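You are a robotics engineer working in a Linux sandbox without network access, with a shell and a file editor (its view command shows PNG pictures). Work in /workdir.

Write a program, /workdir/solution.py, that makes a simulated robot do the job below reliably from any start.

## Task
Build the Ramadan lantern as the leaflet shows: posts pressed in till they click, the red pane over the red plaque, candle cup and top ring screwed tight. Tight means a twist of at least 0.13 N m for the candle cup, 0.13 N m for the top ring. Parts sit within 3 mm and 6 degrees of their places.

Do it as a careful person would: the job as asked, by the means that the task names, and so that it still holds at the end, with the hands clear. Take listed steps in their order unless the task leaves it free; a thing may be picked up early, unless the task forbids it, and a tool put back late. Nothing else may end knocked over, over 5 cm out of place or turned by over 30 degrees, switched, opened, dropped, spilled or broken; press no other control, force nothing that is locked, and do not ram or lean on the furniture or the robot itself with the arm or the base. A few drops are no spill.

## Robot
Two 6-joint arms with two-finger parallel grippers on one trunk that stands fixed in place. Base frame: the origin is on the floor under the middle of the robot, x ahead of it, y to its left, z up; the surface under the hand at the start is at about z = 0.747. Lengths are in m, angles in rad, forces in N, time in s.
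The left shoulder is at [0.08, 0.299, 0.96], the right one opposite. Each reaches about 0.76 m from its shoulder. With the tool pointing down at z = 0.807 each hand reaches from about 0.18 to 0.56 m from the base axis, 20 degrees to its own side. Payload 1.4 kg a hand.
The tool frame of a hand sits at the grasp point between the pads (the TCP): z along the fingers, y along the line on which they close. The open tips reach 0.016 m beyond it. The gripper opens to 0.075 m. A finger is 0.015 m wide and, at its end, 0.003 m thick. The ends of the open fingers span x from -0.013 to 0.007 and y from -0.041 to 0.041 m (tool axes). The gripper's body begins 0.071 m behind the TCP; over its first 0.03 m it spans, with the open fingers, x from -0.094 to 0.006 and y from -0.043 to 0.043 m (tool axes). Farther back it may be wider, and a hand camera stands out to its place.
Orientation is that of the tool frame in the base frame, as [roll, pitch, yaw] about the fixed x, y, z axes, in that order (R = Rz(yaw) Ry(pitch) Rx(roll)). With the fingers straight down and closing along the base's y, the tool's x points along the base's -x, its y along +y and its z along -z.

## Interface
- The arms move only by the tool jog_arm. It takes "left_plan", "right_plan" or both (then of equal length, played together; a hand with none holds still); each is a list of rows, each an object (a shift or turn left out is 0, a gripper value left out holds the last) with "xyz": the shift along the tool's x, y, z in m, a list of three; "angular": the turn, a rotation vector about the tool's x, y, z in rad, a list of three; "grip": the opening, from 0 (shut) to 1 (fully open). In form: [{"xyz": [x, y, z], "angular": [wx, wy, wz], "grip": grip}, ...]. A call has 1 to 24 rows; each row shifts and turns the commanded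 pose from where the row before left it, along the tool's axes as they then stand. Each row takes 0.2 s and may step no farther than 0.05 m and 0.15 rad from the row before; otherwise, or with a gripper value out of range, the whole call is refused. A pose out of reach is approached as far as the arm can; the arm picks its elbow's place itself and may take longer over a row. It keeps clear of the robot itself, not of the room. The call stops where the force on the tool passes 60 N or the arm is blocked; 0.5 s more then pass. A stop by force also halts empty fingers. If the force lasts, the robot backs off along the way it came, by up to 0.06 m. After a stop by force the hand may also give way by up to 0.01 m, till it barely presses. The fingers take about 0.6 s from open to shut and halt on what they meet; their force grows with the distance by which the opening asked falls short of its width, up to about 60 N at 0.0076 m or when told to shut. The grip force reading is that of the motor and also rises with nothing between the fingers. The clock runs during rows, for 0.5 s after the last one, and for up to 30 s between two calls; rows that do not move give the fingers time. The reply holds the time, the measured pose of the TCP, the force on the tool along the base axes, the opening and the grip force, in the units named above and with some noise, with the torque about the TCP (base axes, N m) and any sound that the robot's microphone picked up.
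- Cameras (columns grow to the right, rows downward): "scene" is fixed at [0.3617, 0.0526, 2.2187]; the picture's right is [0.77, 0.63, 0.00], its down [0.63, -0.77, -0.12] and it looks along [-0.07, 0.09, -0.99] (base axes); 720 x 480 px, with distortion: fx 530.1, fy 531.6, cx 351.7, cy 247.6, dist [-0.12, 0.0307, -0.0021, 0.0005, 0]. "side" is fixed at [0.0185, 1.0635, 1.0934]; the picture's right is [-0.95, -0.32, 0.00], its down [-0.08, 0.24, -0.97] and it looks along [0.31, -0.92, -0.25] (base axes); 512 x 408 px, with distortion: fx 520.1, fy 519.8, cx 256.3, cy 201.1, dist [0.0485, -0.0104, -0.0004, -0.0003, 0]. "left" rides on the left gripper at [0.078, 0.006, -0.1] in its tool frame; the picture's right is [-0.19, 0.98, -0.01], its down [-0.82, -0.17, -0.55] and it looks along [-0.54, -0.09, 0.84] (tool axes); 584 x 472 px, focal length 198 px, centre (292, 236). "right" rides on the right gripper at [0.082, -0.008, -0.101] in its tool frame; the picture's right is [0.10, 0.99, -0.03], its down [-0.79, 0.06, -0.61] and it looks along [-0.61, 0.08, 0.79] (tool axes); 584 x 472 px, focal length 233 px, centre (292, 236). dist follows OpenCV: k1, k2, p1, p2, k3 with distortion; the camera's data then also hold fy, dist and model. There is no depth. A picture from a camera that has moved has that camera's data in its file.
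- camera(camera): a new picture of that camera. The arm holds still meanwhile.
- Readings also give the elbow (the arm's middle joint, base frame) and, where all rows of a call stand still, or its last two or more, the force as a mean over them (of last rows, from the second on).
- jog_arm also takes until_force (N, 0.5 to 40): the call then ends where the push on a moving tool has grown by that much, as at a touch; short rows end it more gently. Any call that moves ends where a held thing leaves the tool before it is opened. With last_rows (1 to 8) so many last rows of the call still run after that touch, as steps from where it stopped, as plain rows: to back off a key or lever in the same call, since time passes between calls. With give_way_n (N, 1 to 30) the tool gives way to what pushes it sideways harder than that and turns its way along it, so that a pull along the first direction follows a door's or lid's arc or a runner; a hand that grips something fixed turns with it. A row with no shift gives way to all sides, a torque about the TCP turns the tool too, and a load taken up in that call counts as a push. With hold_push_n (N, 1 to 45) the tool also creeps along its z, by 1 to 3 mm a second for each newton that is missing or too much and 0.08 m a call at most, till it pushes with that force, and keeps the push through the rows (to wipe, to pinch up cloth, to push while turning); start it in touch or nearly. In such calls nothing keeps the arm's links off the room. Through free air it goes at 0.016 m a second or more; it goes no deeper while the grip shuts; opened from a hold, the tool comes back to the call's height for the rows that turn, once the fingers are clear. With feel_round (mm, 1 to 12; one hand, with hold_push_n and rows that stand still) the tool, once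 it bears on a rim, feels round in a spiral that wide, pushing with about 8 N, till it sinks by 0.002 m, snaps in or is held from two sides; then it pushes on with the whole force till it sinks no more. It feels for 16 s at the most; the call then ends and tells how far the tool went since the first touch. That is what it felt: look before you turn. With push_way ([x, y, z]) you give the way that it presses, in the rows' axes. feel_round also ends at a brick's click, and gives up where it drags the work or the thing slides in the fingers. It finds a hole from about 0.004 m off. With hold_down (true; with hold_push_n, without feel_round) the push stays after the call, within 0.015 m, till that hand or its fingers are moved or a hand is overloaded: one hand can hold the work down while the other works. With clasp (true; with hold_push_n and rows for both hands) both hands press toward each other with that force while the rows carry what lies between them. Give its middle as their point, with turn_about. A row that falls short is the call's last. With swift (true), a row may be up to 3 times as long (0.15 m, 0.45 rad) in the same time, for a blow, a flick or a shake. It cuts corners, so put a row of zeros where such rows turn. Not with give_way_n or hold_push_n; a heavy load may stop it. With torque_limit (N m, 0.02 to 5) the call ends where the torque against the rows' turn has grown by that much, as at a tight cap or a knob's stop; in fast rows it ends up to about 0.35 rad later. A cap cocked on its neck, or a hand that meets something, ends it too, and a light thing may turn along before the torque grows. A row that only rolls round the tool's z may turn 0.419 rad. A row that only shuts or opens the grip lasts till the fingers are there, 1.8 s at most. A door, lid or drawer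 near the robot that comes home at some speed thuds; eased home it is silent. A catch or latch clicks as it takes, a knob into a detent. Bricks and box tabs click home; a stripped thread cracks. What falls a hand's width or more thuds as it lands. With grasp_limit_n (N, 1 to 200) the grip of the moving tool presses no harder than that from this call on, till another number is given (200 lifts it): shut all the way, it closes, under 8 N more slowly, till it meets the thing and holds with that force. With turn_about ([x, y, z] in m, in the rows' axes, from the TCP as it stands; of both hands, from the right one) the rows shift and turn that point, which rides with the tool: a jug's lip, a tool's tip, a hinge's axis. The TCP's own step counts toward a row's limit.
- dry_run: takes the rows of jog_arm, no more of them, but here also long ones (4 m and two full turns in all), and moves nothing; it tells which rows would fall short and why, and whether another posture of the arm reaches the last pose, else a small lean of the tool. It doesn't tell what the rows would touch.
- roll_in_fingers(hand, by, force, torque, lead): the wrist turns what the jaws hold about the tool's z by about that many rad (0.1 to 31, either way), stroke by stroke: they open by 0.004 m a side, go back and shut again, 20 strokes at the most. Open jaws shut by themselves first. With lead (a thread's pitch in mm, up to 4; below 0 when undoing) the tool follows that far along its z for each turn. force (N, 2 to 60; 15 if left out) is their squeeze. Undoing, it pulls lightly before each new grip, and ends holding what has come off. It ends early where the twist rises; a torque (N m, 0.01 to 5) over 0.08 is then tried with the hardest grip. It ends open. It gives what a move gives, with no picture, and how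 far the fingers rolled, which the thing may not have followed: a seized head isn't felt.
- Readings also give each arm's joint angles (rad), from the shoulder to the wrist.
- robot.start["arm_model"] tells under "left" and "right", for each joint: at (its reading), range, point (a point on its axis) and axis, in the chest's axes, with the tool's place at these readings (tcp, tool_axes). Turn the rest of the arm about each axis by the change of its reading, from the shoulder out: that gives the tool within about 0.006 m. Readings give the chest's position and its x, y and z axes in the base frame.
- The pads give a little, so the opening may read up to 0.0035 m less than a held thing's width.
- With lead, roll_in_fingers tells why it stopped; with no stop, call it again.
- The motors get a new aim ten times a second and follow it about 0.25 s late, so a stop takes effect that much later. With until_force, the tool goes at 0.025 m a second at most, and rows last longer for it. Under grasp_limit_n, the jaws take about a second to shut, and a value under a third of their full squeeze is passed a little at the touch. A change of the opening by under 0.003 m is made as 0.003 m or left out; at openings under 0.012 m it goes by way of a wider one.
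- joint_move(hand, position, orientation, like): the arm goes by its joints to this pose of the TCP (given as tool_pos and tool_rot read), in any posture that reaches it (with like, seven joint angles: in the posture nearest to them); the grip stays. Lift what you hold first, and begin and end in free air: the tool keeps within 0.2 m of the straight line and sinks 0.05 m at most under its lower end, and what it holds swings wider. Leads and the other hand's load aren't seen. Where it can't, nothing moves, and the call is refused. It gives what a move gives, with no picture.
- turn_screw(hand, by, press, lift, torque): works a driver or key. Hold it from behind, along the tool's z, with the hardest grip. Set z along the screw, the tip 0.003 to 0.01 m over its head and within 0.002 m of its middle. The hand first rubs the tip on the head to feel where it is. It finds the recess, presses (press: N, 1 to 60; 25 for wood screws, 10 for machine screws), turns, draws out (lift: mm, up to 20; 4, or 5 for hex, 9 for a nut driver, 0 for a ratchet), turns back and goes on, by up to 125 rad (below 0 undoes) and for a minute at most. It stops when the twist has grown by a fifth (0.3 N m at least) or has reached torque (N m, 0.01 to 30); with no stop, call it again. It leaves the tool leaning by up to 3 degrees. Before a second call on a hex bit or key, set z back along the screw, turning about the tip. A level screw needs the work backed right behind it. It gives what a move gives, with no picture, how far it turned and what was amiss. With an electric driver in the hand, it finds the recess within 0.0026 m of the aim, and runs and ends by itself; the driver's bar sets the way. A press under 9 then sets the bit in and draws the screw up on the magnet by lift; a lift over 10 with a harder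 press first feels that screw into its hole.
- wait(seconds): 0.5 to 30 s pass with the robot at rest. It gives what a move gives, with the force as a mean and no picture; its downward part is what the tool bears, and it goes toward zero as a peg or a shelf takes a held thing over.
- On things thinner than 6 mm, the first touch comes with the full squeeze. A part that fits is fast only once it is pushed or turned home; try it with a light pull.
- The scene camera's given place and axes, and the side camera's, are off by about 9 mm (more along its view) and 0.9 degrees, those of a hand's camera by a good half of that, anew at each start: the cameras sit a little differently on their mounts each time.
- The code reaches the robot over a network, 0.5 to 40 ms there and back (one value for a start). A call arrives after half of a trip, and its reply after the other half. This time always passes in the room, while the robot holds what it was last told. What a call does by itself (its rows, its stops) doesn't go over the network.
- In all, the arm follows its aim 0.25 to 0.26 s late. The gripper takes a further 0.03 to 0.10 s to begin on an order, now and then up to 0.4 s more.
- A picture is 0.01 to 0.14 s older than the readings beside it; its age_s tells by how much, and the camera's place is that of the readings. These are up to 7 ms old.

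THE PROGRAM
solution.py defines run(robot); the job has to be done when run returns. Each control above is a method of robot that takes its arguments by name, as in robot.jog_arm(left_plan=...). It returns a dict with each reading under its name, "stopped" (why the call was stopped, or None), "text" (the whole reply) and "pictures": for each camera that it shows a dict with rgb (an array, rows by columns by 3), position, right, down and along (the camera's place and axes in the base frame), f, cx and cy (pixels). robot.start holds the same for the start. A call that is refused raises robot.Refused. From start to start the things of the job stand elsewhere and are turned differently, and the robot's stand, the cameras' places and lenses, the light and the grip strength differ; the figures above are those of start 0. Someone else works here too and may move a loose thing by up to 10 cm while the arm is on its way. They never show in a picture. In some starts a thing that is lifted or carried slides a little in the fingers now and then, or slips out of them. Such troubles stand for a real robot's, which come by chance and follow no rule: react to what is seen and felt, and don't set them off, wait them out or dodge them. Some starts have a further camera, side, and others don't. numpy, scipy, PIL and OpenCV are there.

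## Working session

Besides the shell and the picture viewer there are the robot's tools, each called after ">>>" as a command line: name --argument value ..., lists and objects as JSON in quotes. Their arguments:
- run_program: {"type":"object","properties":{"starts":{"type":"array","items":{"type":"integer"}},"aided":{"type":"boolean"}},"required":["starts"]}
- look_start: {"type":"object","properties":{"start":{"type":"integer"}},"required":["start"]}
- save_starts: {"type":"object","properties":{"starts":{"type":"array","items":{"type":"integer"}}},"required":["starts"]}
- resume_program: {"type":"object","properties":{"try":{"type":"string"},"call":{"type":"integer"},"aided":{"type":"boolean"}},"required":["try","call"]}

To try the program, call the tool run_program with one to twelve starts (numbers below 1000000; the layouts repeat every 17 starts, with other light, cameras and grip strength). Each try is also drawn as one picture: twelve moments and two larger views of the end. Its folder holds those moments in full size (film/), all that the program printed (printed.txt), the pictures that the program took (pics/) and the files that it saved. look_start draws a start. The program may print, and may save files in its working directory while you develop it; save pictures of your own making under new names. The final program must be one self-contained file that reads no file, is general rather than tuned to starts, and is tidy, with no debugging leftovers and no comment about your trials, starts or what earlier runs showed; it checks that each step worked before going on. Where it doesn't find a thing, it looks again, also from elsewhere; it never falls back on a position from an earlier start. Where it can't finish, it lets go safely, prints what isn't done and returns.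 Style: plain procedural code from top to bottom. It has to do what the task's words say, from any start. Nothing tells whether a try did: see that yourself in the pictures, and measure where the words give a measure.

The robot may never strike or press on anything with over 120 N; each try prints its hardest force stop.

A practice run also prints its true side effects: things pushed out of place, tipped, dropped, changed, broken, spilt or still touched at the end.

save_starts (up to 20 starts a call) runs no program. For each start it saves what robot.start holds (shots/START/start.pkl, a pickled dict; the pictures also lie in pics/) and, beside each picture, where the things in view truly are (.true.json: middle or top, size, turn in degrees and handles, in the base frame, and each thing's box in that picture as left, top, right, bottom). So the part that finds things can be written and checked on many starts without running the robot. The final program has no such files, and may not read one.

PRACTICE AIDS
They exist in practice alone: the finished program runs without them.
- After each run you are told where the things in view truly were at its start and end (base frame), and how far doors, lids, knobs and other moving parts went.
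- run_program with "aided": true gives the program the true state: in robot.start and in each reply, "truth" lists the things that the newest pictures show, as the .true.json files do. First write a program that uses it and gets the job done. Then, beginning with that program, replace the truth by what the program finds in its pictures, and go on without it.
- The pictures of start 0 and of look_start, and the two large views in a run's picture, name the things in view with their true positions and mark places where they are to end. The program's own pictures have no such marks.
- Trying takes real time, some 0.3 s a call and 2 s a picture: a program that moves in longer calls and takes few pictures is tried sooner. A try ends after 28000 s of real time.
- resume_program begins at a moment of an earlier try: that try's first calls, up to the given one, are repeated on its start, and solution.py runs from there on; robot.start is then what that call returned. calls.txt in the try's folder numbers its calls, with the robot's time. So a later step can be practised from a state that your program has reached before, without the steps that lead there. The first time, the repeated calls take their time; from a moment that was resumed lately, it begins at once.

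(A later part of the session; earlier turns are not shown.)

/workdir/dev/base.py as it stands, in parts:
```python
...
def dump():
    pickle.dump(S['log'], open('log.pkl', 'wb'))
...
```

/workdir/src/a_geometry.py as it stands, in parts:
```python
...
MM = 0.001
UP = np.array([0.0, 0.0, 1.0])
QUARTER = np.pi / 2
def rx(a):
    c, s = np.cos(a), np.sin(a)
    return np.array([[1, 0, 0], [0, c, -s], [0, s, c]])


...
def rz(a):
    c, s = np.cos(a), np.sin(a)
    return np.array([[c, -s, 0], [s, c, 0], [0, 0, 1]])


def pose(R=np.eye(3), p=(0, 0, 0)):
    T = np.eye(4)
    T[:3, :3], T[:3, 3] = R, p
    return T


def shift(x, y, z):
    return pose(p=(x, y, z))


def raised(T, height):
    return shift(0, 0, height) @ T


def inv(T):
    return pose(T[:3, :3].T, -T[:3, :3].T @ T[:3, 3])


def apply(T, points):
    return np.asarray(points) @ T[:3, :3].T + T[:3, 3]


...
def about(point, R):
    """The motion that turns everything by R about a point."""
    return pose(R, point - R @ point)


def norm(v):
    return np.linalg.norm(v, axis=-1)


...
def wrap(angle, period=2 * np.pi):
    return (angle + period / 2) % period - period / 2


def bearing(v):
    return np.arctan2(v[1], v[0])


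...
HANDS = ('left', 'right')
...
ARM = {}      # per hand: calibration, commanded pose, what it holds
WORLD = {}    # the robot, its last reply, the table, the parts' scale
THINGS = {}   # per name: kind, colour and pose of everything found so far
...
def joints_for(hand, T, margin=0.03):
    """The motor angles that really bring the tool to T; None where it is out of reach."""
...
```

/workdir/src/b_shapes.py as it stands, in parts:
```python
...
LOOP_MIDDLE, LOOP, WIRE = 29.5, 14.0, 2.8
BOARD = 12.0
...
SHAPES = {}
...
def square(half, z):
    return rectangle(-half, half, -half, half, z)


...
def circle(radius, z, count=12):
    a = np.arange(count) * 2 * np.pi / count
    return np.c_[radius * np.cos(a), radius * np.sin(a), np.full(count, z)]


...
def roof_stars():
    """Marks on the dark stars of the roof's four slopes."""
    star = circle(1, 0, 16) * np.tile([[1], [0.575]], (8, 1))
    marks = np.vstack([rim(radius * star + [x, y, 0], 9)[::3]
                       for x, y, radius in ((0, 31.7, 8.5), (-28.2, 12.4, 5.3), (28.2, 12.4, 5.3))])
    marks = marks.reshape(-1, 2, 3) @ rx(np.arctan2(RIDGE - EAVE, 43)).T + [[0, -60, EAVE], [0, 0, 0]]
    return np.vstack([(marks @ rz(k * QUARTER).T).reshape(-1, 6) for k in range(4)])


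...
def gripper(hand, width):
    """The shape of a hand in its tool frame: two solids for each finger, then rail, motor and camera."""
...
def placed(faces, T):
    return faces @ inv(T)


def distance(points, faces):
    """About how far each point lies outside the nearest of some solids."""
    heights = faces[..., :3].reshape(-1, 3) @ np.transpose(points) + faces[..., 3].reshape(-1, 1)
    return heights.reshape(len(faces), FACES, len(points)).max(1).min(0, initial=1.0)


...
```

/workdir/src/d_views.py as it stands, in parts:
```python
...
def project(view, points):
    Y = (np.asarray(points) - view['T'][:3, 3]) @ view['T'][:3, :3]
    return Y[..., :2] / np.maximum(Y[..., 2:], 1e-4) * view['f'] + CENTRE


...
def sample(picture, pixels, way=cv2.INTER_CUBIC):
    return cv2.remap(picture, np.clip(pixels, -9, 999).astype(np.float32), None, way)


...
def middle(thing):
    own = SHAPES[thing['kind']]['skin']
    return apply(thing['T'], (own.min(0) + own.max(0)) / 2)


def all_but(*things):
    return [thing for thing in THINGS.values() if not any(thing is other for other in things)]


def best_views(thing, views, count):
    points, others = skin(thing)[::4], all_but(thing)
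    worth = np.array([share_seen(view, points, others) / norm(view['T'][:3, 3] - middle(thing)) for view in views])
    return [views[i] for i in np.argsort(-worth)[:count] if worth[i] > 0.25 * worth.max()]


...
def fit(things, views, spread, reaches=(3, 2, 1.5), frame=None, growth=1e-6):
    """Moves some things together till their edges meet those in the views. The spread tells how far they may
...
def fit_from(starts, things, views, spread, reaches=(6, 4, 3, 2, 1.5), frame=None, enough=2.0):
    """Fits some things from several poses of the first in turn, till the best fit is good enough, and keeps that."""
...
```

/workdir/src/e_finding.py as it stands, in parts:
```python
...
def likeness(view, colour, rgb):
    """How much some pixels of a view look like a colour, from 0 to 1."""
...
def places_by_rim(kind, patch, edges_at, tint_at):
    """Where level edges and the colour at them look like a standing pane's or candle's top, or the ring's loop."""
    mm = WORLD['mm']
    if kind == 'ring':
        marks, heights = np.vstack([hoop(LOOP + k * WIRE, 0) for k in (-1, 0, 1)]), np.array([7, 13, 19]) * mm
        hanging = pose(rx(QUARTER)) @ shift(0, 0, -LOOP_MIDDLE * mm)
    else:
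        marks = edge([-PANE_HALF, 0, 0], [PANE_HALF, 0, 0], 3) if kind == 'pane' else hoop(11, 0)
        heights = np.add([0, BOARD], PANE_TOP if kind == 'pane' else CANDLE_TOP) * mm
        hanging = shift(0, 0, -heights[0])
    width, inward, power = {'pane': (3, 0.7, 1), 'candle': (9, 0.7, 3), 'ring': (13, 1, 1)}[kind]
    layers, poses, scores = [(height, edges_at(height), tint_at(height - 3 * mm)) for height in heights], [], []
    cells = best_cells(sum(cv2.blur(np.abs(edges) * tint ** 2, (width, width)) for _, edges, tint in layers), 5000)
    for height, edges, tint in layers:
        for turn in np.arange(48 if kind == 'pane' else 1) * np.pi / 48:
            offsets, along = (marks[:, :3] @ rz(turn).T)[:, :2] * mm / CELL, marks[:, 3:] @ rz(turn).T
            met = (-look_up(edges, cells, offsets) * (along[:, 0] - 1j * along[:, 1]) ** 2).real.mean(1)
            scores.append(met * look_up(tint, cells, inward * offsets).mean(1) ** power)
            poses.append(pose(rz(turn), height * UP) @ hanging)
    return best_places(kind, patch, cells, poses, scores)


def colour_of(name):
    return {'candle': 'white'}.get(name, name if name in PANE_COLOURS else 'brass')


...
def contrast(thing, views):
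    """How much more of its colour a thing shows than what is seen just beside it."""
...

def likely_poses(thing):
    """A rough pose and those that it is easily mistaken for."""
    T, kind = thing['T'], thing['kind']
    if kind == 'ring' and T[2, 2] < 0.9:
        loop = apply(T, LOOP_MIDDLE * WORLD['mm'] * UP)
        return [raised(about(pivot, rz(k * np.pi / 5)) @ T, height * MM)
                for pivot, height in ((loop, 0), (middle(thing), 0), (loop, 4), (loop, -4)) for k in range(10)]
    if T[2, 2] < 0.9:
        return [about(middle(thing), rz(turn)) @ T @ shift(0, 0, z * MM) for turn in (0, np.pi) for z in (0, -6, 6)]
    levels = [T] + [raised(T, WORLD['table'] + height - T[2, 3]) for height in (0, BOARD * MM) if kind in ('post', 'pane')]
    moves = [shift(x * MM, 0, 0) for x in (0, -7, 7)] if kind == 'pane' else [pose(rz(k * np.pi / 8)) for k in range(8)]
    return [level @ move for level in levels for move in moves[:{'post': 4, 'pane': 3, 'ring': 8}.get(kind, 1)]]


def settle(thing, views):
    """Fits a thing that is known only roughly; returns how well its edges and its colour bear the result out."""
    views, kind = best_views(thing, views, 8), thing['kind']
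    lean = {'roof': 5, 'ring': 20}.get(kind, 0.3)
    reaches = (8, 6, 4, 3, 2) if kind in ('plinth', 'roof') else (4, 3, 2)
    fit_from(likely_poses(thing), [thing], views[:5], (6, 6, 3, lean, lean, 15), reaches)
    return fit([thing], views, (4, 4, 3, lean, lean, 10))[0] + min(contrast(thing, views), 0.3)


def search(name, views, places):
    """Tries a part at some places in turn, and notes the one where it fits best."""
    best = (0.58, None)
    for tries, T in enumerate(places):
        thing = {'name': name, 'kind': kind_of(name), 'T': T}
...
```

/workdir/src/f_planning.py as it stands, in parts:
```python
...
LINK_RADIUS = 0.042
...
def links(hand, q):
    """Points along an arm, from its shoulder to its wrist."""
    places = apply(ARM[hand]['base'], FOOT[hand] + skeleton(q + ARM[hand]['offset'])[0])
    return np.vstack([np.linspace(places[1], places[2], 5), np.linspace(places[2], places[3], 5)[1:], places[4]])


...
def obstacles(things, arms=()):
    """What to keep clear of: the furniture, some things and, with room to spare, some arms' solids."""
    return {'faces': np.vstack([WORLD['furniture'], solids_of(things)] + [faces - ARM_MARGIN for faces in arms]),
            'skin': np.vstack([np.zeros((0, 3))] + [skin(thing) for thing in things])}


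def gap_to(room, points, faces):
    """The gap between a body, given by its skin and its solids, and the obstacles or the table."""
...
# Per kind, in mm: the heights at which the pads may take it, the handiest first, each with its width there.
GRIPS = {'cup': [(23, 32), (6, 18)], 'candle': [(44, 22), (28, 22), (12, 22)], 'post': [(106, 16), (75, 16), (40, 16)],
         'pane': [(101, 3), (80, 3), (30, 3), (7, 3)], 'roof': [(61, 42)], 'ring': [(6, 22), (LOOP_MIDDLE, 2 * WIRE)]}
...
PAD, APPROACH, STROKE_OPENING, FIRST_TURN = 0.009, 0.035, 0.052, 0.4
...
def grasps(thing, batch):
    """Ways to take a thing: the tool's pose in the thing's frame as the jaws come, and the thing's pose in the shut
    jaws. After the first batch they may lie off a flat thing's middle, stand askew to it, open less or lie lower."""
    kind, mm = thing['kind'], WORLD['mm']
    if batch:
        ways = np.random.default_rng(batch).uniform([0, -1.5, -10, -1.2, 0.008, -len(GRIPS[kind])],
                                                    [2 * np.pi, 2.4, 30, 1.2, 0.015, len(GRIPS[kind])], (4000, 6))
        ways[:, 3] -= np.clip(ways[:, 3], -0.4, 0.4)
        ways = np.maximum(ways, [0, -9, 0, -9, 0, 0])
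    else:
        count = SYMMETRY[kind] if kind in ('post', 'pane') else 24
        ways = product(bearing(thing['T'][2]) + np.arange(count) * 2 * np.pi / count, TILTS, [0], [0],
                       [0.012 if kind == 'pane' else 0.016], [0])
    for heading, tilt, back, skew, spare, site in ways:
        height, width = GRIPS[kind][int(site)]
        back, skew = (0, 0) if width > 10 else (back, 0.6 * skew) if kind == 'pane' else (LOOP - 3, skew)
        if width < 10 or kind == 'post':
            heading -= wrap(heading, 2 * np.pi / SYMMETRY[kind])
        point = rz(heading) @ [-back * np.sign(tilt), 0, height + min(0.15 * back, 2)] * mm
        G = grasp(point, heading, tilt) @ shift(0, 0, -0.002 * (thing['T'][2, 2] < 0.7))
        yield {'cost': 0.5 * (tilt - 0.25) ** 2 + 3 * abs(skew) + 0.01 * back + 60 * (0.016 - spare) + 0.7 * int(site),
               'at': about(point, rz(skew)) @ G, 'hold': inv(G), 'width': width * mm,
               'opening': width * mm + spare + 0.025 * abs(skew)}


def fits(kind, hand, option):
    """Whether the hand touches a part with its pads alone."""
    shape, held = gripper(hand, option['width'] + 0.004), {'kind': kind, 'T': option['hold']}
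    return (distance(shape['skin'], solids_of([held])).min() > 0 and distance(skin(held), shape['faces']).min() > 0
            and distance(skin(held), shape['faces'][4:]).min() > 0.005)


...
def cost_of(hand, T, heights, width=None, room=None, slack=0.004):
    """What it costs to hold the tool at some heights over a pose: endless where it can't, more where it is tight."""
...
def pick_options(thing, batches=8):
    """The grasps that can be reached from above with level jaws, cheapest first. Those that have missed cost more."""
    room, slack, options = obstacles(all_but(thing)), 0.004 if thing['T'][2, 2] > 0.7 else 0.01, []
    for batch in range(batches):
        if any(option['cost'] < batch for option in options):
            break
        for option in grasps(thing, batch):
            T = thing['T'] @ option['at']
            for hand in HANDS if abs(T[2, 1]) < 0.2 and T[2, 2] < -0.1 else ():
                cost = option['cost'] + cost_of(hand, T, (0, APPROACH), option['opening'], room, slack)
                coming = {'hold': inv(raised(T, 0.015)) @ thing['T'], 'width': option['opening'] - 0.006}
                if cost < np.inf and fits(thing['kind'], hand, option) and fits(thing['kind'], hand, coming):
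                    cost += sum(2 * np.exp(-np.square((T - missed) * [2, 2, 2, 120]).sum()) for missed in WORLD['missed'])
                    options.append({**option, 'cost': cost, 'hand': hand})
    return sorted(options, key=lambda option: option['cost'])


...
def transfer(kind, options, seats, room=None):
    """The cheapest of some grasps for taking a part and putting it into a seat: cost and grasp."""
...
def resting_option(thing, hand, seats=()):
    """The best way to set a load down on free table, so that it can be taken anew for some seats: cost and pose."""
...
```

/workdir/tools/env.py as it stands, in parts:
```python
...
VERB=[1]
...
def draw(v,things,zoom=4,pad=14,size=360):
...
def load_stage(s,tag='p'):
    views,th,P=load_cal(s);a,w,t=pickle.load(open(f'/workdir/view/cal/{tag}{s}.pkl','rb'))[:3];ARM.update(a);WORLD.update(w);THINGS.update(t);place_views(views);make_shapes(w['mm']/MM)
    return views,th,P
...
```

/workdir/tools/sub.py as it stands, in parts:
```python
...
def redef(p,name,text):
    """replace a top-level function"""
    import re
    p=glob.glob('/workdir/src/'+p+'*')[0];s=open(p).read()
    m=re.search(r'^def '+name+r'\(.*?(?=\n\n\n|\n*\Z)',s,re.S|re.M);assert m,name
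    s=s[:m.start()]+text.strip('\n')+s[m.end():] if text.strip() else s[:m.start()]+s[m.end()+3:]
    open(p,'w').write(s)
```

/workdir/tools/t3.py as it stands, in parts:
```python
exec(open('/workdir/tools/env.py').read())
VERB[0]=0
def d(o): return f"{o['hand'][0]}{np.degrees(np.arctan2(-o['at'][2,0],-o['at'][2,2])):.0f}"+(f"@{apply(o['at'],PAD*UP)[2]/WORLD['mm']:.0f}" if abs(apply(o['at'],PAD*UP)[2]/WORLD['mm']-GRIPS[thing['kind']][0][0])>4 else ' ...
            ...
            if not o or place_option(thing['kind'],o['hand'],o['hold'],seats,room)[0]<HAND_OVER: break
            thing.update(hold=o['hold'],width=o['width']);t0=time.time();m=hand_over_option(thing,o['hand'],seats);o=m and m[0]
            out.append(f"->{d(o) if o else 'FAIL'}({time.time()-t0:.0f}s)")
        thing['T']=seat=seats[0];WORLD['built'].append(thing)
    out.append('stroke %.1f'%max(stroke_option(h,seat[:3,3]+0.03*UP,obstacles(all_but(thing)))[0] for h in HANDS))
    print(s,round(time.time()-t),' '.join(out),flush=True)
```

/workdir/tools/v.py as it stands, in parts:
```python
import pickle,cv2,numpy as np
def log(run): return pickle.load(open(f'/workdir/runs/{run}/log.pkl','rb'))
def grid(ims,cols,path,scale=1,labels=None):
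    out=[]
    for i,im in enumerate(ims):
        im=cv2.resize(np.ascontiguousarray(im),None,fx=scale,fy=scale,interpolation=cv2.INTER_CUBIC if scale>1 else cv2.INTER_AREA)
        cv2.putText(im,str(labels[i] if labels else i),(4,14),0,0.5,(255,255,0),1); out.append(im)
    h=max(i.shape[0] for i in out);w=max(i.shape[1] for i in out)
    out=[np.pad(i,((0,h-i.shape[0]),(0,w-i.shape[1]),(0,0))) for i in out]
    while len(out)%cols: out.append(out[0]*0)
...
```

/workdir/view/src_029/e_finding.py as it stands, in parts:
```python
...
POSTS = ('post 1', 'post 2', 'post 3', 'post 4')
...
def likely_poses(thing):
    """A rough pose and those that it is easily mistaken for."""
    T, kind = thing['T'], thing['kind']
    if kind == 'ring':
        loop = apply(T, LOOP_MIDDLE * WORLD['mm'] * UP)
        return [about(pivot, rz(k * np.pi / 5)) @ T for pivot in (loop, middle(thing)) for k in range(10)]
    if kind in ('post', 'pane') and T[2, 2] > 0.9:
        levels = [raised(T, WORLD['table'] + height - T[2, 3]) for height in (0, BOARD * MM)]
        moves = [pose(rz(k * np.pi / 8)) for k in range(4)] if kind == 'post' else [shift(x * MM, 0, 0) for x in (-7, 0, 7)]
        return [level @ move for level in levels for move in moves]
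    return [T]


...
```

View /workdir/view/a.png

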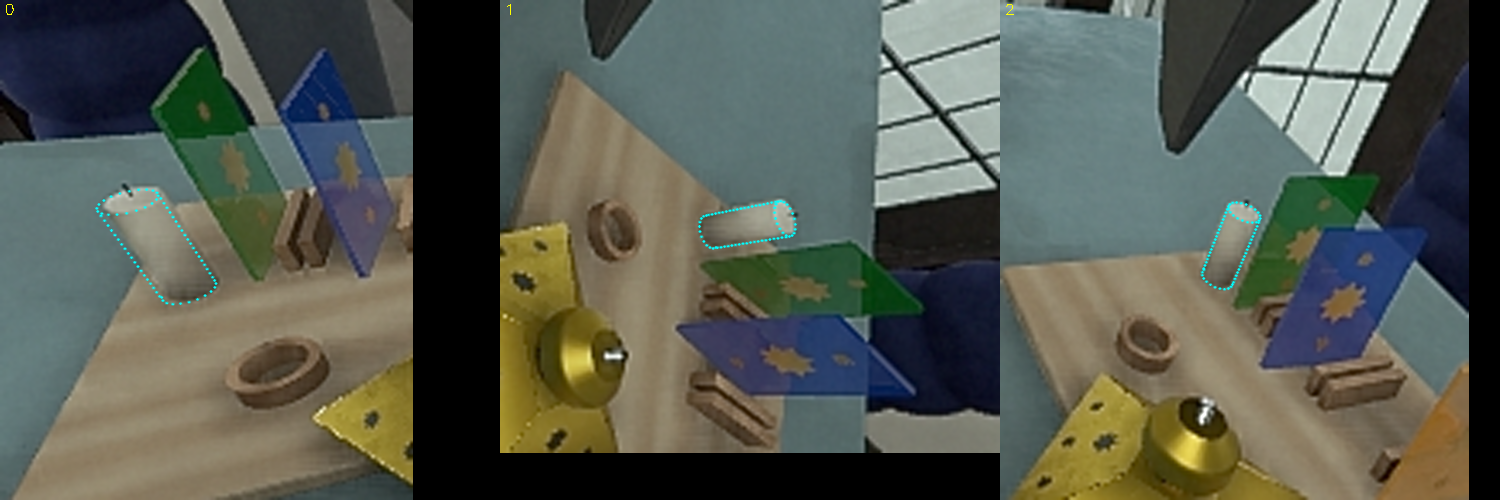

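```bash
cd /workdir; python3 - <<'EOF'
import sys
sys.path.insert(0,'/workdir/tools'); from sub import *
sub('f_',"'candle': [(44, 22), (28, 22), (12, 22)]","'candle': [(44, 22), (51, 22), (28, 22), (12, 22)]",
"back, skew = (0, 0) if width > 10","back, skew = (back / 6, 0) if width > 10",
"""            for hand in HANDS if abs(T[2, 1]) < 0.2 and T[2, 2] < -0.1 else ():
                cost = option['cost'] + cost_of(hand, T, (0, APPROACH), option['opening'], room, slack)
""","""            for hand in HANDS if abs(T[2, 1]) < 0.2 + 0.05 * batch and T[2, 2] < -0.1 else ():
                cost = option['cost'] + 8 * T[2, 1] ** 2 + cost_of(hand, T, (0, APPROACH), option['opening'], room, slack)
""","with level jaws","with about level jaws")
s=open('tools/t3.py').read()
s=s.replace("""            thing.update(hold=o['hold'],width=o['width']);t0=time.time();m=""","""            thing.update(hold=o['hold'],width=o['width']);t0=time.time()
            if n=='ring':
                c,thing['T']=resting_option(thing,o['hand'],seats)
                if c<np.inf: c2,o=transfer('ring',pick_options(thing),seats,room)
                out.append(f"lay {c:.1f} {d(o)} up{thing['T'][2,2] if c<np.inf else 0:.1f} ({time.time()-t0:.0f}s)");break
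            m=""")
open('tools/t3.py','w').write(s)
EOF
(python3 tools/t3.py 4 1 > /tmp/d1.txt 2>&1 & python3 tools/t3.py 8 11 > /tmp/d2.txt 2>&1; wait); cat /tmp/d1.txt /tmp/d2.txt
```

```text
4 23 cupstroke 3.6 [9s move 104 r [348, 784]] ca 3.4l63 ye 1.6l45 gr 3.8l75 ->r65(1s) ->l35(1s) bl 3.7l67 ->r65(1s) ->l35(1s) re 1.7l45 ri 2.4l-60 stroke 3.2
1 21 cupstroke 3.6 [7s move 161 r [336, 460]] bl 1.4r35 ri 4.2l104 lay 5.5 l80 up0.1 (9s) stroke 3.2
8 19 cupstroke 3.6 [8s move 63 r [331, 780]] gr 2.2l52 re 0.8l35 ri NONE(0) stroke 3.2
11 15 cupstroke 3.6 [9s move 147 r [344, 407]] ye 0.7r25 ri 4.2l104 lay inf l104 up0.0 (1s) stroke 3.2
```

```bash
cd /workdir; cat > /tmp/a.py <<'EOF'
exec(open('/workdir/tools/env.py').read())
VERB[0]=0
views,th,P=load_stage(8,'d');thing=THINGS['ring'];W=pickle.load(open('view/cal/d8.pkl','rb'))[3]
bv=best_views(thing,views,6);c=apply(inv(W),th['ring'][0]['centre'])
st=[pose(rz(a)@rx(1.46)@rz(b),c)@shift(0,0,-0.024) for a in np.arange(0,6.28,0.3) for b in (0,0.6,-0.6)]
print(fit_from(st,[thing],bv,(3,3,3,20,20,15),(4,3,2)),thing['T'],(middle(thing)-c)*1000)
pickle.dump((ARM,WORLD,THINGS,W),open(f'view/cal/d8.pkl','wb'))
grid([draw(v,[thing],size=400,pad=30) for v in bv[:4]],4,'view/a.png')
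for p in POSTS: THINGS.pop(p)
room=obstacles(all_but(thing));rows=[]
for b in range(8):
  for o in grasps(thing,b):
    T=thing['T']@o['at'];h='left'
    q=joints_for(h,T);q2=joints_for(h,raised(T,APPROACH))
    if q is None or T[2,2]>-0.1: continue
    shape=gripper(h,o['opening']);f=placed(shape['faces'],T)
    g=[gap_to(room,apply(T,shape['fingers']),f[[0,2]]),gap_to(room,apply(T,shape['body']),np.delete(f,[0,2],0)),distance(links(h,q)[3:],room['faces']).min()-LINK_RADIUS]
    coming = {'hold': inv(raised(T, 0.015)) @ thing['T'], 'width': o['opening'] - 0.006}
    rows.append((min(g[0]+0.01,*g[1:]),np.array(g)*1000,q2 is not None,fits(thing['kind'],h,o),fits(thing['kind'],h,coming),T[2,:3],round(o['cost'],1),round(o['width'],3)))
rows.sort(key=lambda r:-r[0]);print(len(rows))
for r in rows[:10]: print(*r[1:])
EOF
python3 /tmp/a.py
```

```text
0.57261176549155 [[-0.11 -0.18  0.98  0.11]
 [ 0.85  0.49  0.19  0.77]
 [-0.52  0.85  0.1   0.77]
 [ 0.    0.    0.    1.  ]] [ 0.1  -3.05  1.35]
4490
[-3.92  6.84 53.68] True True True [-0.02  0.8  -0.61] 2.0 0.006
[-4.09  8.31 47.21] True True True [-0.02  0.54 -0.84] 1.3 0.023
[-4.14  8.44 61.14] True True True [ 0.12  0.49 -0.87] 1.0 0.023
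[-4.18  5.82 73.4 ] True True True [ 0.22  0.43 -0.88] 0.7 0.023
[-4.41  5.86 53.07] True True True [ 0.03  0.49 -0.87] 1.0 0.023
[-4.46  7.77 73.07] True True True [ 0.25  0.41 -0.88] 1.0 0.023
[-4.46  8.59 50.77] True True True [-0.03  0.77 -0.64] 2.2 0.006
[-4.52  9.25 37.99] True True False [-0.13 -0.74 -0.66] 2.7 0.006
[-3.91  5.47 41.8 ] True True True [-0.1   0.53 -0.84] 1.3 0.023
[-3.69  5.37 40.84] True True True [-0.1   0.56 -0.82] 1.1 0.023
```

View /workdir/view/a.png

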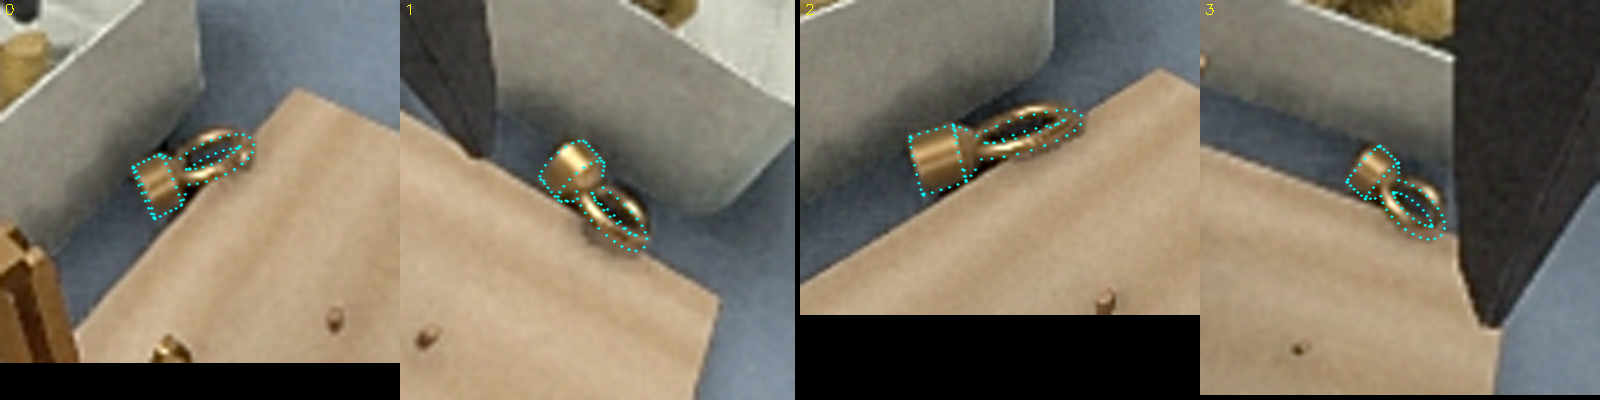

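```bash
cd /workdir; python3 - <<'EOF'
import sys
sys.path.insert(0,'/workdir/tools'); from sub import *
sub('e_',"""    return fit([thing], views, (4, 4, 3, lean, lean, 10))[0] +""","""    if kind == 'ring':
        spun = [thing['T'] @ pose(rz(k * np.pi / 10) @ rx(tilt)) for k in range(10) for tilt in (0, 0.1, -0.1)]
        fit_from(spun, [thing], views[:5], (2, 2, 2, 8, 8, 8), (3, 2, 2))
    return fit([thing], views, (4, 4, 3, lean, lean, 10))[0] +""")
EOF
sed -i "s/^print(fit_from(st.*/print(settle(thing,views),settle(thing,views),thing['T'],(middle(thing)-c)*1000)/" /tmp/a.py; python3 /tmp/a.py
```

```text
0.8353339132972819 0.7564118185319133 [[-0.11  0.25  0.96  0.11]
 [-0.39 -0.9   0.19  0.77]
 [ 0.91 -0.36  0.2   0.76]
 [ 0.    0.    0.    1.  ]] [ 1.99 -5.81  0.06]
4741
[ 1.35 17.93 60.68] True True True [ 0.    0.36 -0.93] 1.9 0.006
[ 1.44 11.35 70.62] True True True [ 0.08  0.17 -0.98] 2.2 0.006
[ 1.31 17.99 61.54] True True True [ 0.01  0.36 -0.93] 1.9 0.006
[ 1.3  17.76 58.71] True True True [-0.02  0.36 -0.93] 1.9 0.006
[ 1.29 13.71 57.53] False True True [ 0.4   0.09 -0.91] 2.1 0.006
[ 1.26 18.05 62.64] True True True [ 0.02  0.36 -0.93] 1.8 0.006
[ 1.24 18.08 63.19] True True True [ 0.03  0.36 -0.93] 1.8 0.006
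[ 1.18 18.62 58.23] True True True [-0.    0.39 -0.92] 2.0 0.006
[ 1.15 18.15 65.29] True True True [ 0.05  0.36 -0.93] 1.8 0.006
[ 1.14 12.36 70.95] True True True [ 0.04  0.22 -0.98] 2.0 0.006
```

View /workdir/view/a.png

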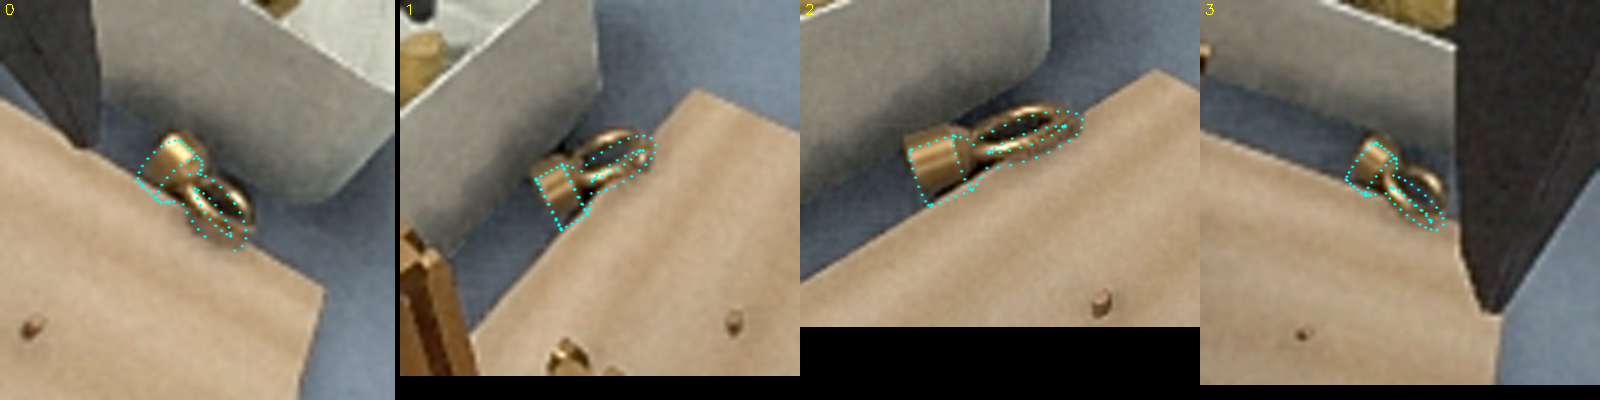

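```bash
cd /workdir; python3 - <<'EOF'
import sys
sys.path.insert(0,'/workdir/tools'); from sub import *
sub('e_',"""    if kind == 'ring':
        spun = [thing['T'] @ pose(rz(k * np.pi / 10) @ rx(tilt)) for k in range(10) for tilt in (0, 0.1, -0.1)]
        fit_from(spun, [thing], views[:5], (2, 2, 2, 8, 8, 8), (3, 2, 2))
""","","def likely_poses(thing):",'''def fullest_poses(thing, views):
    """By random trial, the poses near a thing's place in which all views show it fullest of its colour."""
    rng, centre = np.random.default_rng(0), apply(inv(thing['T']), middle(thing))
    points = rng.uniform(-0.03, 0.03, (20000, 3))
    points = points[np.abs(distance(points + centre, SHAPES[thing['kind']]['faces']) + 0.4 * MM) < 0.4 * MM][:150]
    maps = [cv2.GaussianBlur(likeness(view, colour_of(thing['name']), view['rgb']), (0, 0), 0.8) for view in views]
    turns, places = Rotation.random(40, 0), np.tile(middle(thing), (40, 1))
    for spread in 0.8 ** np.arange(14):
        turns = Rotation.from_rotvec(rng.normal(0, 0.5 * spread, (800, 3))) * turns[np.arange(800) % 40]
        places = rng.normal(places[np.arange(800) % 40], 0.005 * spread)
        cloud = points @ turns.as_matrix().transpose(0, 2, 1) + places[:, None]
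        fill = np.mean([sample(looks, project(view, cloud), cv2.INTER_LINEAR) for view, looks in zip(views, maps)], 0)
        best = np.argsort(-np.square(fill).mean(1))[:40]
        turns, places = turns[best], places[best]
    return [pose(R, p) @ shift(*-centre) for R, p in zip(turns.as_matrix()[:5], places)]


def likely_poses(thing):''',"""    if kind == 'ring' and T[2, 2] < 0.9:
        loop = apply(T, LOOP_MIDDLE * WORLD['mm'] * UP)
        return [raised(about(pivot, rz(k * np.pi / 5)) @ T, height * MM)
                for pivot, height in ((loop, 0), (middle(thing), 0), (loop, 4), (loop, -4)) for k in range(10)]
""","","for k in range(8)]\n    return [level @ move for level in levels for move in moves[:{'post': 4, 'pane': 3, 'ring': 8}.get(kind, 1)]]",
"for k in range(4)]\n    return [level @ move for level in levels for move in moves] if kind in ('post', 'pane') else [T]",
" for height in (0, BOARD * MM) if kind in ('post', 'pane')]"," for height in (0, BOARD * MM)]")
redef('e_','settle','''
def settle(thing, views):
    """Fits a thing that is known only roughly; returns how well its edges and its colour bear the result out."""
    views, kind = best_views(thing, views, 8), thing['kind']
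    if kind == 'ring':
        starts, spread, reaches = fullest_poses(thing, views[:5]), (1, 1, 1, 4, 4, 4), (2,)
    else:
        lean = 5 if kind == 'roof' or thing['T'][2, 2] < 0.9 else 0.3
        starts, spread = likely_poses(thing), (5, 5, 3, lean, lean, 12)
        reaches = (8, 6, 4, 3, 2) if kind in ('plinth', 'roof') else (4, 3, 2)
    fit_from(starts, [thing], views[:5], spread, reaches)
    return fit([thing], views, spread, (2, 2, 1.5))[0] + min(contrast(thing, views), 0.3)
''')
EOF
cat > tools/t10.py <<'EOF'
exec(open('/workdir/tools/env.py').read())
VERB[0]=0;ims=[]
for s in map(int,sys.argv[1:]):
    views,th,P=load_stage(s,'d');thing=THINGS['ring'];W=pickle.load(open(f'view/cal/d{s}.pkl','rb'))[3];tt=th['ring'][0]
    t=time.time();sc=settle(thing,views);bv=best_views(thing,views,8)
    print(s,'%.2f %.2f %.1fs'%(sc,contrast(thing,bv),time.time()-t),(apply(W,middle(thing))-tt['centre'])*1000,'yaw',round(np.degrees(wrap(bearing((W@thing['T'])[:3,0])-np.radians(tt['yaw']),np.pi))),'tilt',round(np.degrees(np.arccos(thing['T'][2,2]))),tt['tilt'],'spin',round(np.degrees(np.arcsin(thing['T'][2,0]))))
    ims+=[draw(v,[thing],size=250,pad=10) for v in bv[:2]]
grid(ims,6,'view/a.png')
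EOF
python3 tools/t10.py 0 1 2 3 4 5 6 7 8 9 10 11 12 13 14 15 16
```

```text
0 0.82 0.40 0.9s [-8.53  3.73  7.44] yaw 80 tilt 53 82 spin -50
1 0.82 0.56 0.8s [-8.39 -8.96 -9.36] yaw -45 tilt 156 104 spin 9
2 0.78 0.36 0.8s [14.08  7.64 -4.08] yaw -64 tilt 139 104 spin 21
3 0.82 0.50 0.8s [ -9.77   0.7  -11.94] yaw 50 tilt 159 104 spin 17
4 0.85 0.54 0.7s [ 8.05 11.46 -7.5 ] yaw 82 tilt 139 104 spin -29
5 0.65 0.46 0.8s [ 0.44  8.39 11.85] yaw -46 tilt 25 104 spin 7
6 0.66 0.56 0.8s [12.78 -0.13  4.9 ] yaw 51 tilt 22 104 spin 2
7 1.03 0.56 0.8s [ 2.52  0.51 -2.05] yaw -4 tilt 112 104 spin -10
8 0.68 0.23 0.7s [-6.98  1.04 -5.75] yaw -89 tilt 126 84 spin 30
9 0.79 0.48 0.8s [-1.29 -4.99 -8.12] yaw -32 tilt 129 104 spin 40
10 1.05 0.61 1.0s [ 0.39 -1.38  0.38] yaw -2 tilt 104 104 spin -4
11 0.59 0.24 0.8s [-13.44   6.4   -0.3 ] yaw -25 tilt 119 104 spin 50
12 0.72 0.58 0.9s [ -6.83 -12.54  12.01] yaw 59 tilt 48 104 spin 0
13 0.76 0.56 1.1s [-4.12 -7.01 -4.73] yaw 31 tilt 129 104 spin 43
14 0.72 0.39 0.9s [-2.24  2.72 -4.16] yaw 4 tilt 99 82 spin -57
15 0.76 0.30 1.0s [ 12.37  -8.32 -15.87] yaw 52 tilt 174 104 spin -6
16 0.81 0.39 0.9s [  3.34  10.72 -10.43] yaw 47 tilt 145 104 spin 5
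```

View /workdir/view/a.png

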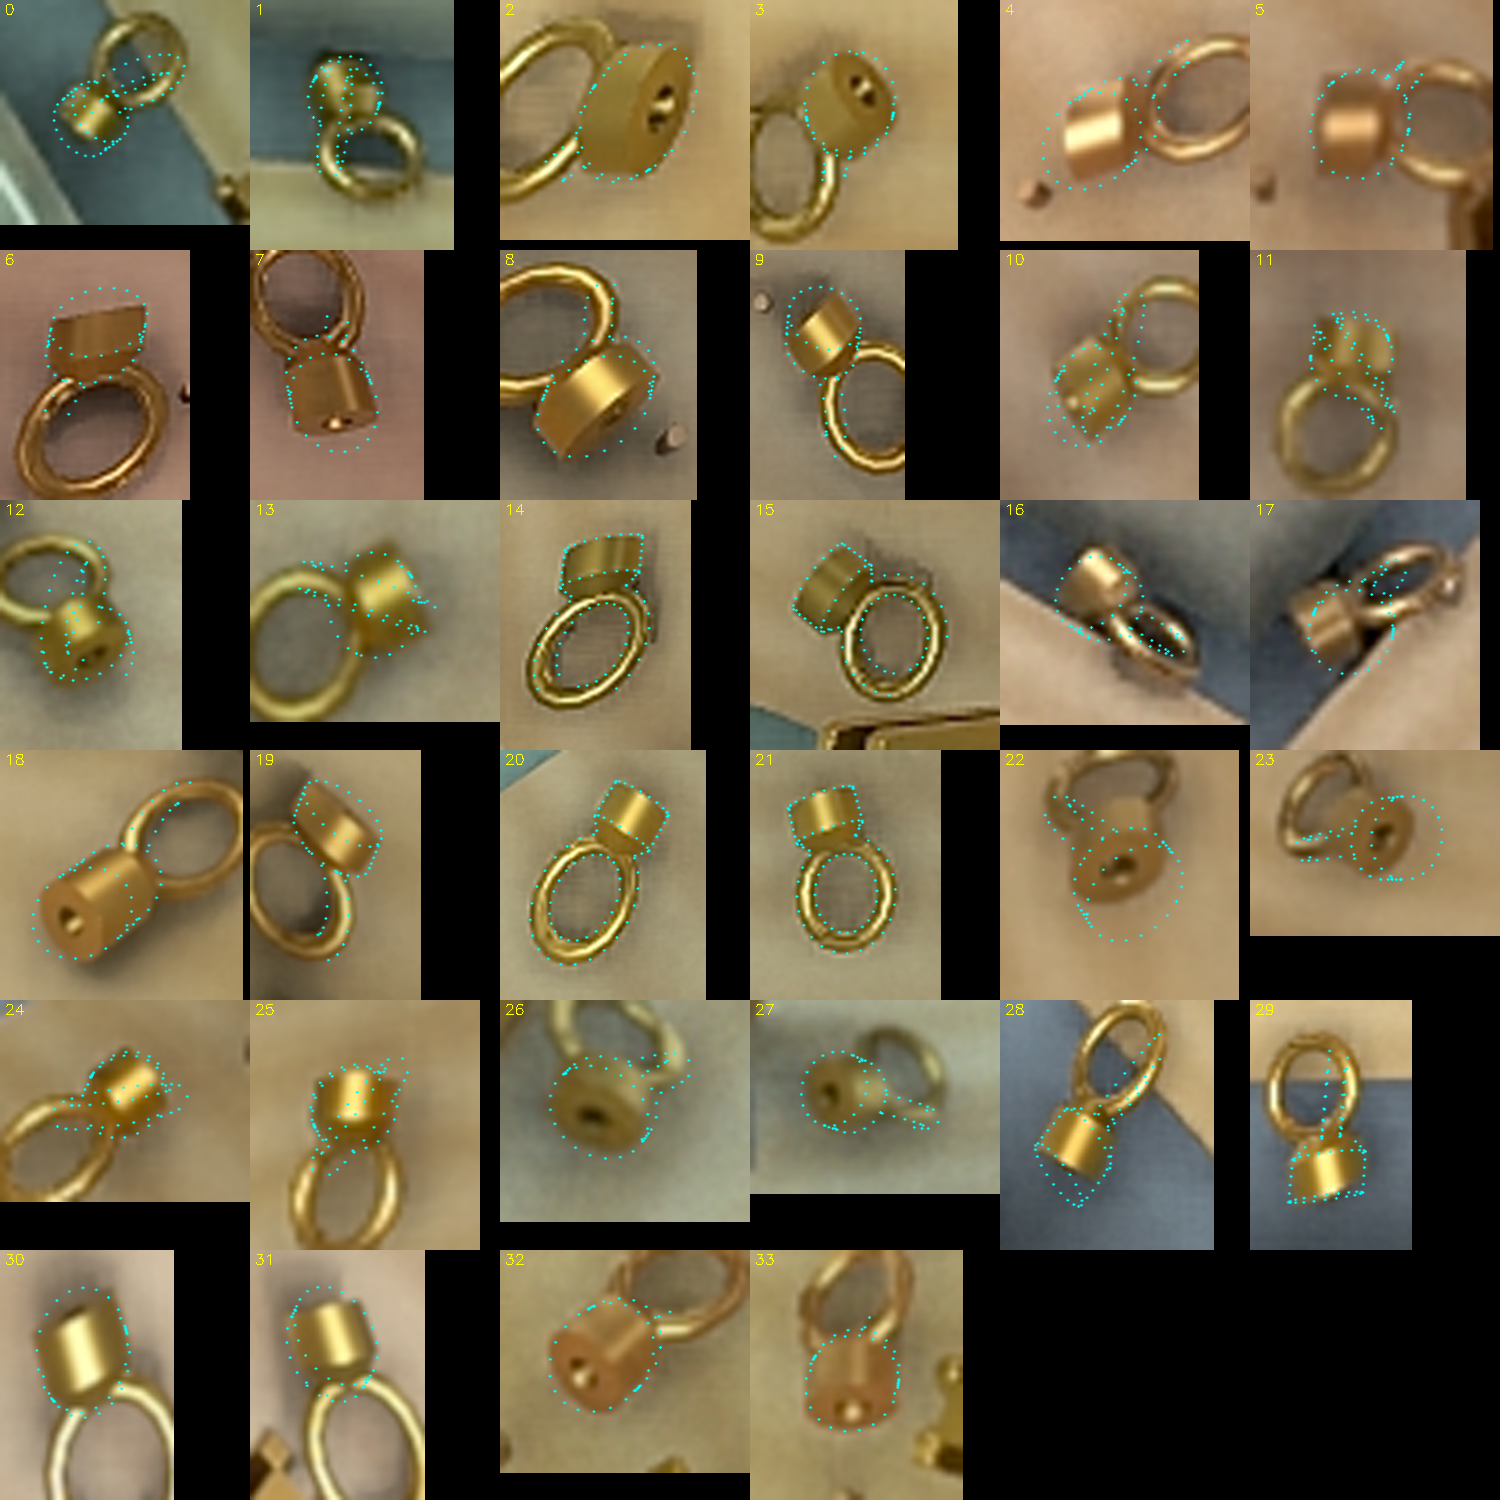

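```bash
cd /workdir; python3 - <<'EOF'
import sys
sys.path.insert(0,'/workdir/tools'); from sub import *
redef('e_','fullest_poses','''
def likeliest_rings(thing, views):
    """By random trial, the poses near a rough one in which the ring covers the most brass and the least else."""
    rng, mm, T = np.random.default_rng(0), WORLD['mm'], thing['T']
    balls = np.vstack([circle(LOOP, 0, 20) @ rx(QUARTER) + LOOP_MIDDLE * UP, *(circle(8, z, 8) for z in (2.8, 9))]) * mm
    maps = [cv2.GaussianBlur(likeness(view, 'brass', view['rgb']), (0, 0), 1.0) for view in views]
    maps = [looks - cv2.medianBlur((255 * looks).astype(np.uint8), 61) / 255 - 0.15 for looks in maps]
    poses = np.array([about(pivot, rz(k * np.pi / 10)) @ T for pivot in (apply(T, LOOP_MIDDLE * mm * UP), middle(thing)) for k in range(20)])
    for spread in 0.82 ** np.arange(12):
        moves = np.tile(np.eye(4), (800, 1, 1))
        moves[:, :3, :3] = Rotation.from_rotvec(rng.normal(0, spread, (800, 3)) * [0.15, 0.15, 0.4]).as_matrix()
        moves[:, :3, 3] = rng.normal(0, 0.003 * spread, (800, 3)) + 0.02 * (UP - moves[:, :3, 2])
        poses, worth = poses[np.arange(800) % 40] @ moves, 0
        cloud = balls @ poses[:, :3, :3].transpose(0, 2, 1) + poses[:, None, :3, 3]
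        for view, looks in zip(views, maps):
            pixels = project(view, cloud)
            flat = (pixels @ [1, 1j] * norm(view['T'][:3, 3] - T[:3, 3]) / view['f']).astype(np.complex64)
            crowding = np.maximum(1 - np.abs(flat[:, None] - flat[:, :, None]) / 0.007, 0).sum(1)
            worth += (sample(looks, pixels, cv2.INTER_LINEAR) / crowding).sum(1)
        poses = poses[np.argsort(-worth)[:40]]
    return poses[:5]
''')
sub('e_',"fullest_poses(thing, views[:5])","likeliest_rings(thing, views[:5])")
EOF
python3 tools/t10.py 0 1 2 3 4 5 6 7 8 9 10 11 12 13 14 15 16
```

```text
0 1.00 0.48 1.2s [ 0.66 -0.55  0.39] yaw 0 tilt 82 82 spin -1
1 1.12 0.63 0.9s [-1.99 -0.64  3.06] yaw 0 tilt 105 104 spin -1
2 0.96 0.35 0.8s [ 0.43  1.12 -0.22] yaw 0 tilt 106 104 spin 2
3 1.09 0.58 0.8s [-0.32 -0.31  0.34] yaw 0 tilt 105 104 spin 2
4 1.11 0.66 0.7s [ 1.29  0.28 -0.29] yaw 0 tilt 105 104 spin 0
5 1.04 0.46 0.8s [ 0.43 -0.63  1.19] yaw 1 tilt 105 104 spin 1
6 0.90 0.64 0.7s [ 1.32 -0.7  -1.7 ] yaw 1 tilt 106 104 spin 1
7 1.10 0.52 0.7s [-0.84 -0.09  1.17] yaw 2 tilt 105 104 spin 4
8 0.80 0.25 0.7s [-1.51 -0.19 -1.76] yaw -21 tilt 70 84 spin 15
9 1.05 0.64 0.7s [ 0.55 -1.38 -0.37] yaw 0 tilt 105 104 spin 2
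10 1.07 0.62 0.7s [ 0.34 -1.58 -0.1 ] yaw 1 tilt 104 104 spin -4
11 1.04 0.38 0.7s [-1.46 -0.92  0.3 ] yaw 0 tilt 105 104 spin 1
12 1.02 0.64 0.7s [-1.36 -2.73  0.9 ] yaw 2 tilt 103 104 spin 0
13 0.99 0.60 0.7s [-0.65 -1.22  1.18] yaw 1 tilt 105 104 spin -2
14 0.94 0.46 0.8s [-0.1   1.33  2.05] yaw -2 tilt 80 82 spin 5
15 0.81 0.29 0.7s [ 1.37 -0.69 -2.21] yaw -9 tilt 117 104 spin 11
16 1.05 0.50 0.8s [0.56 0.2  0.32] yaw 1 tilt 105 104 spin 0
```

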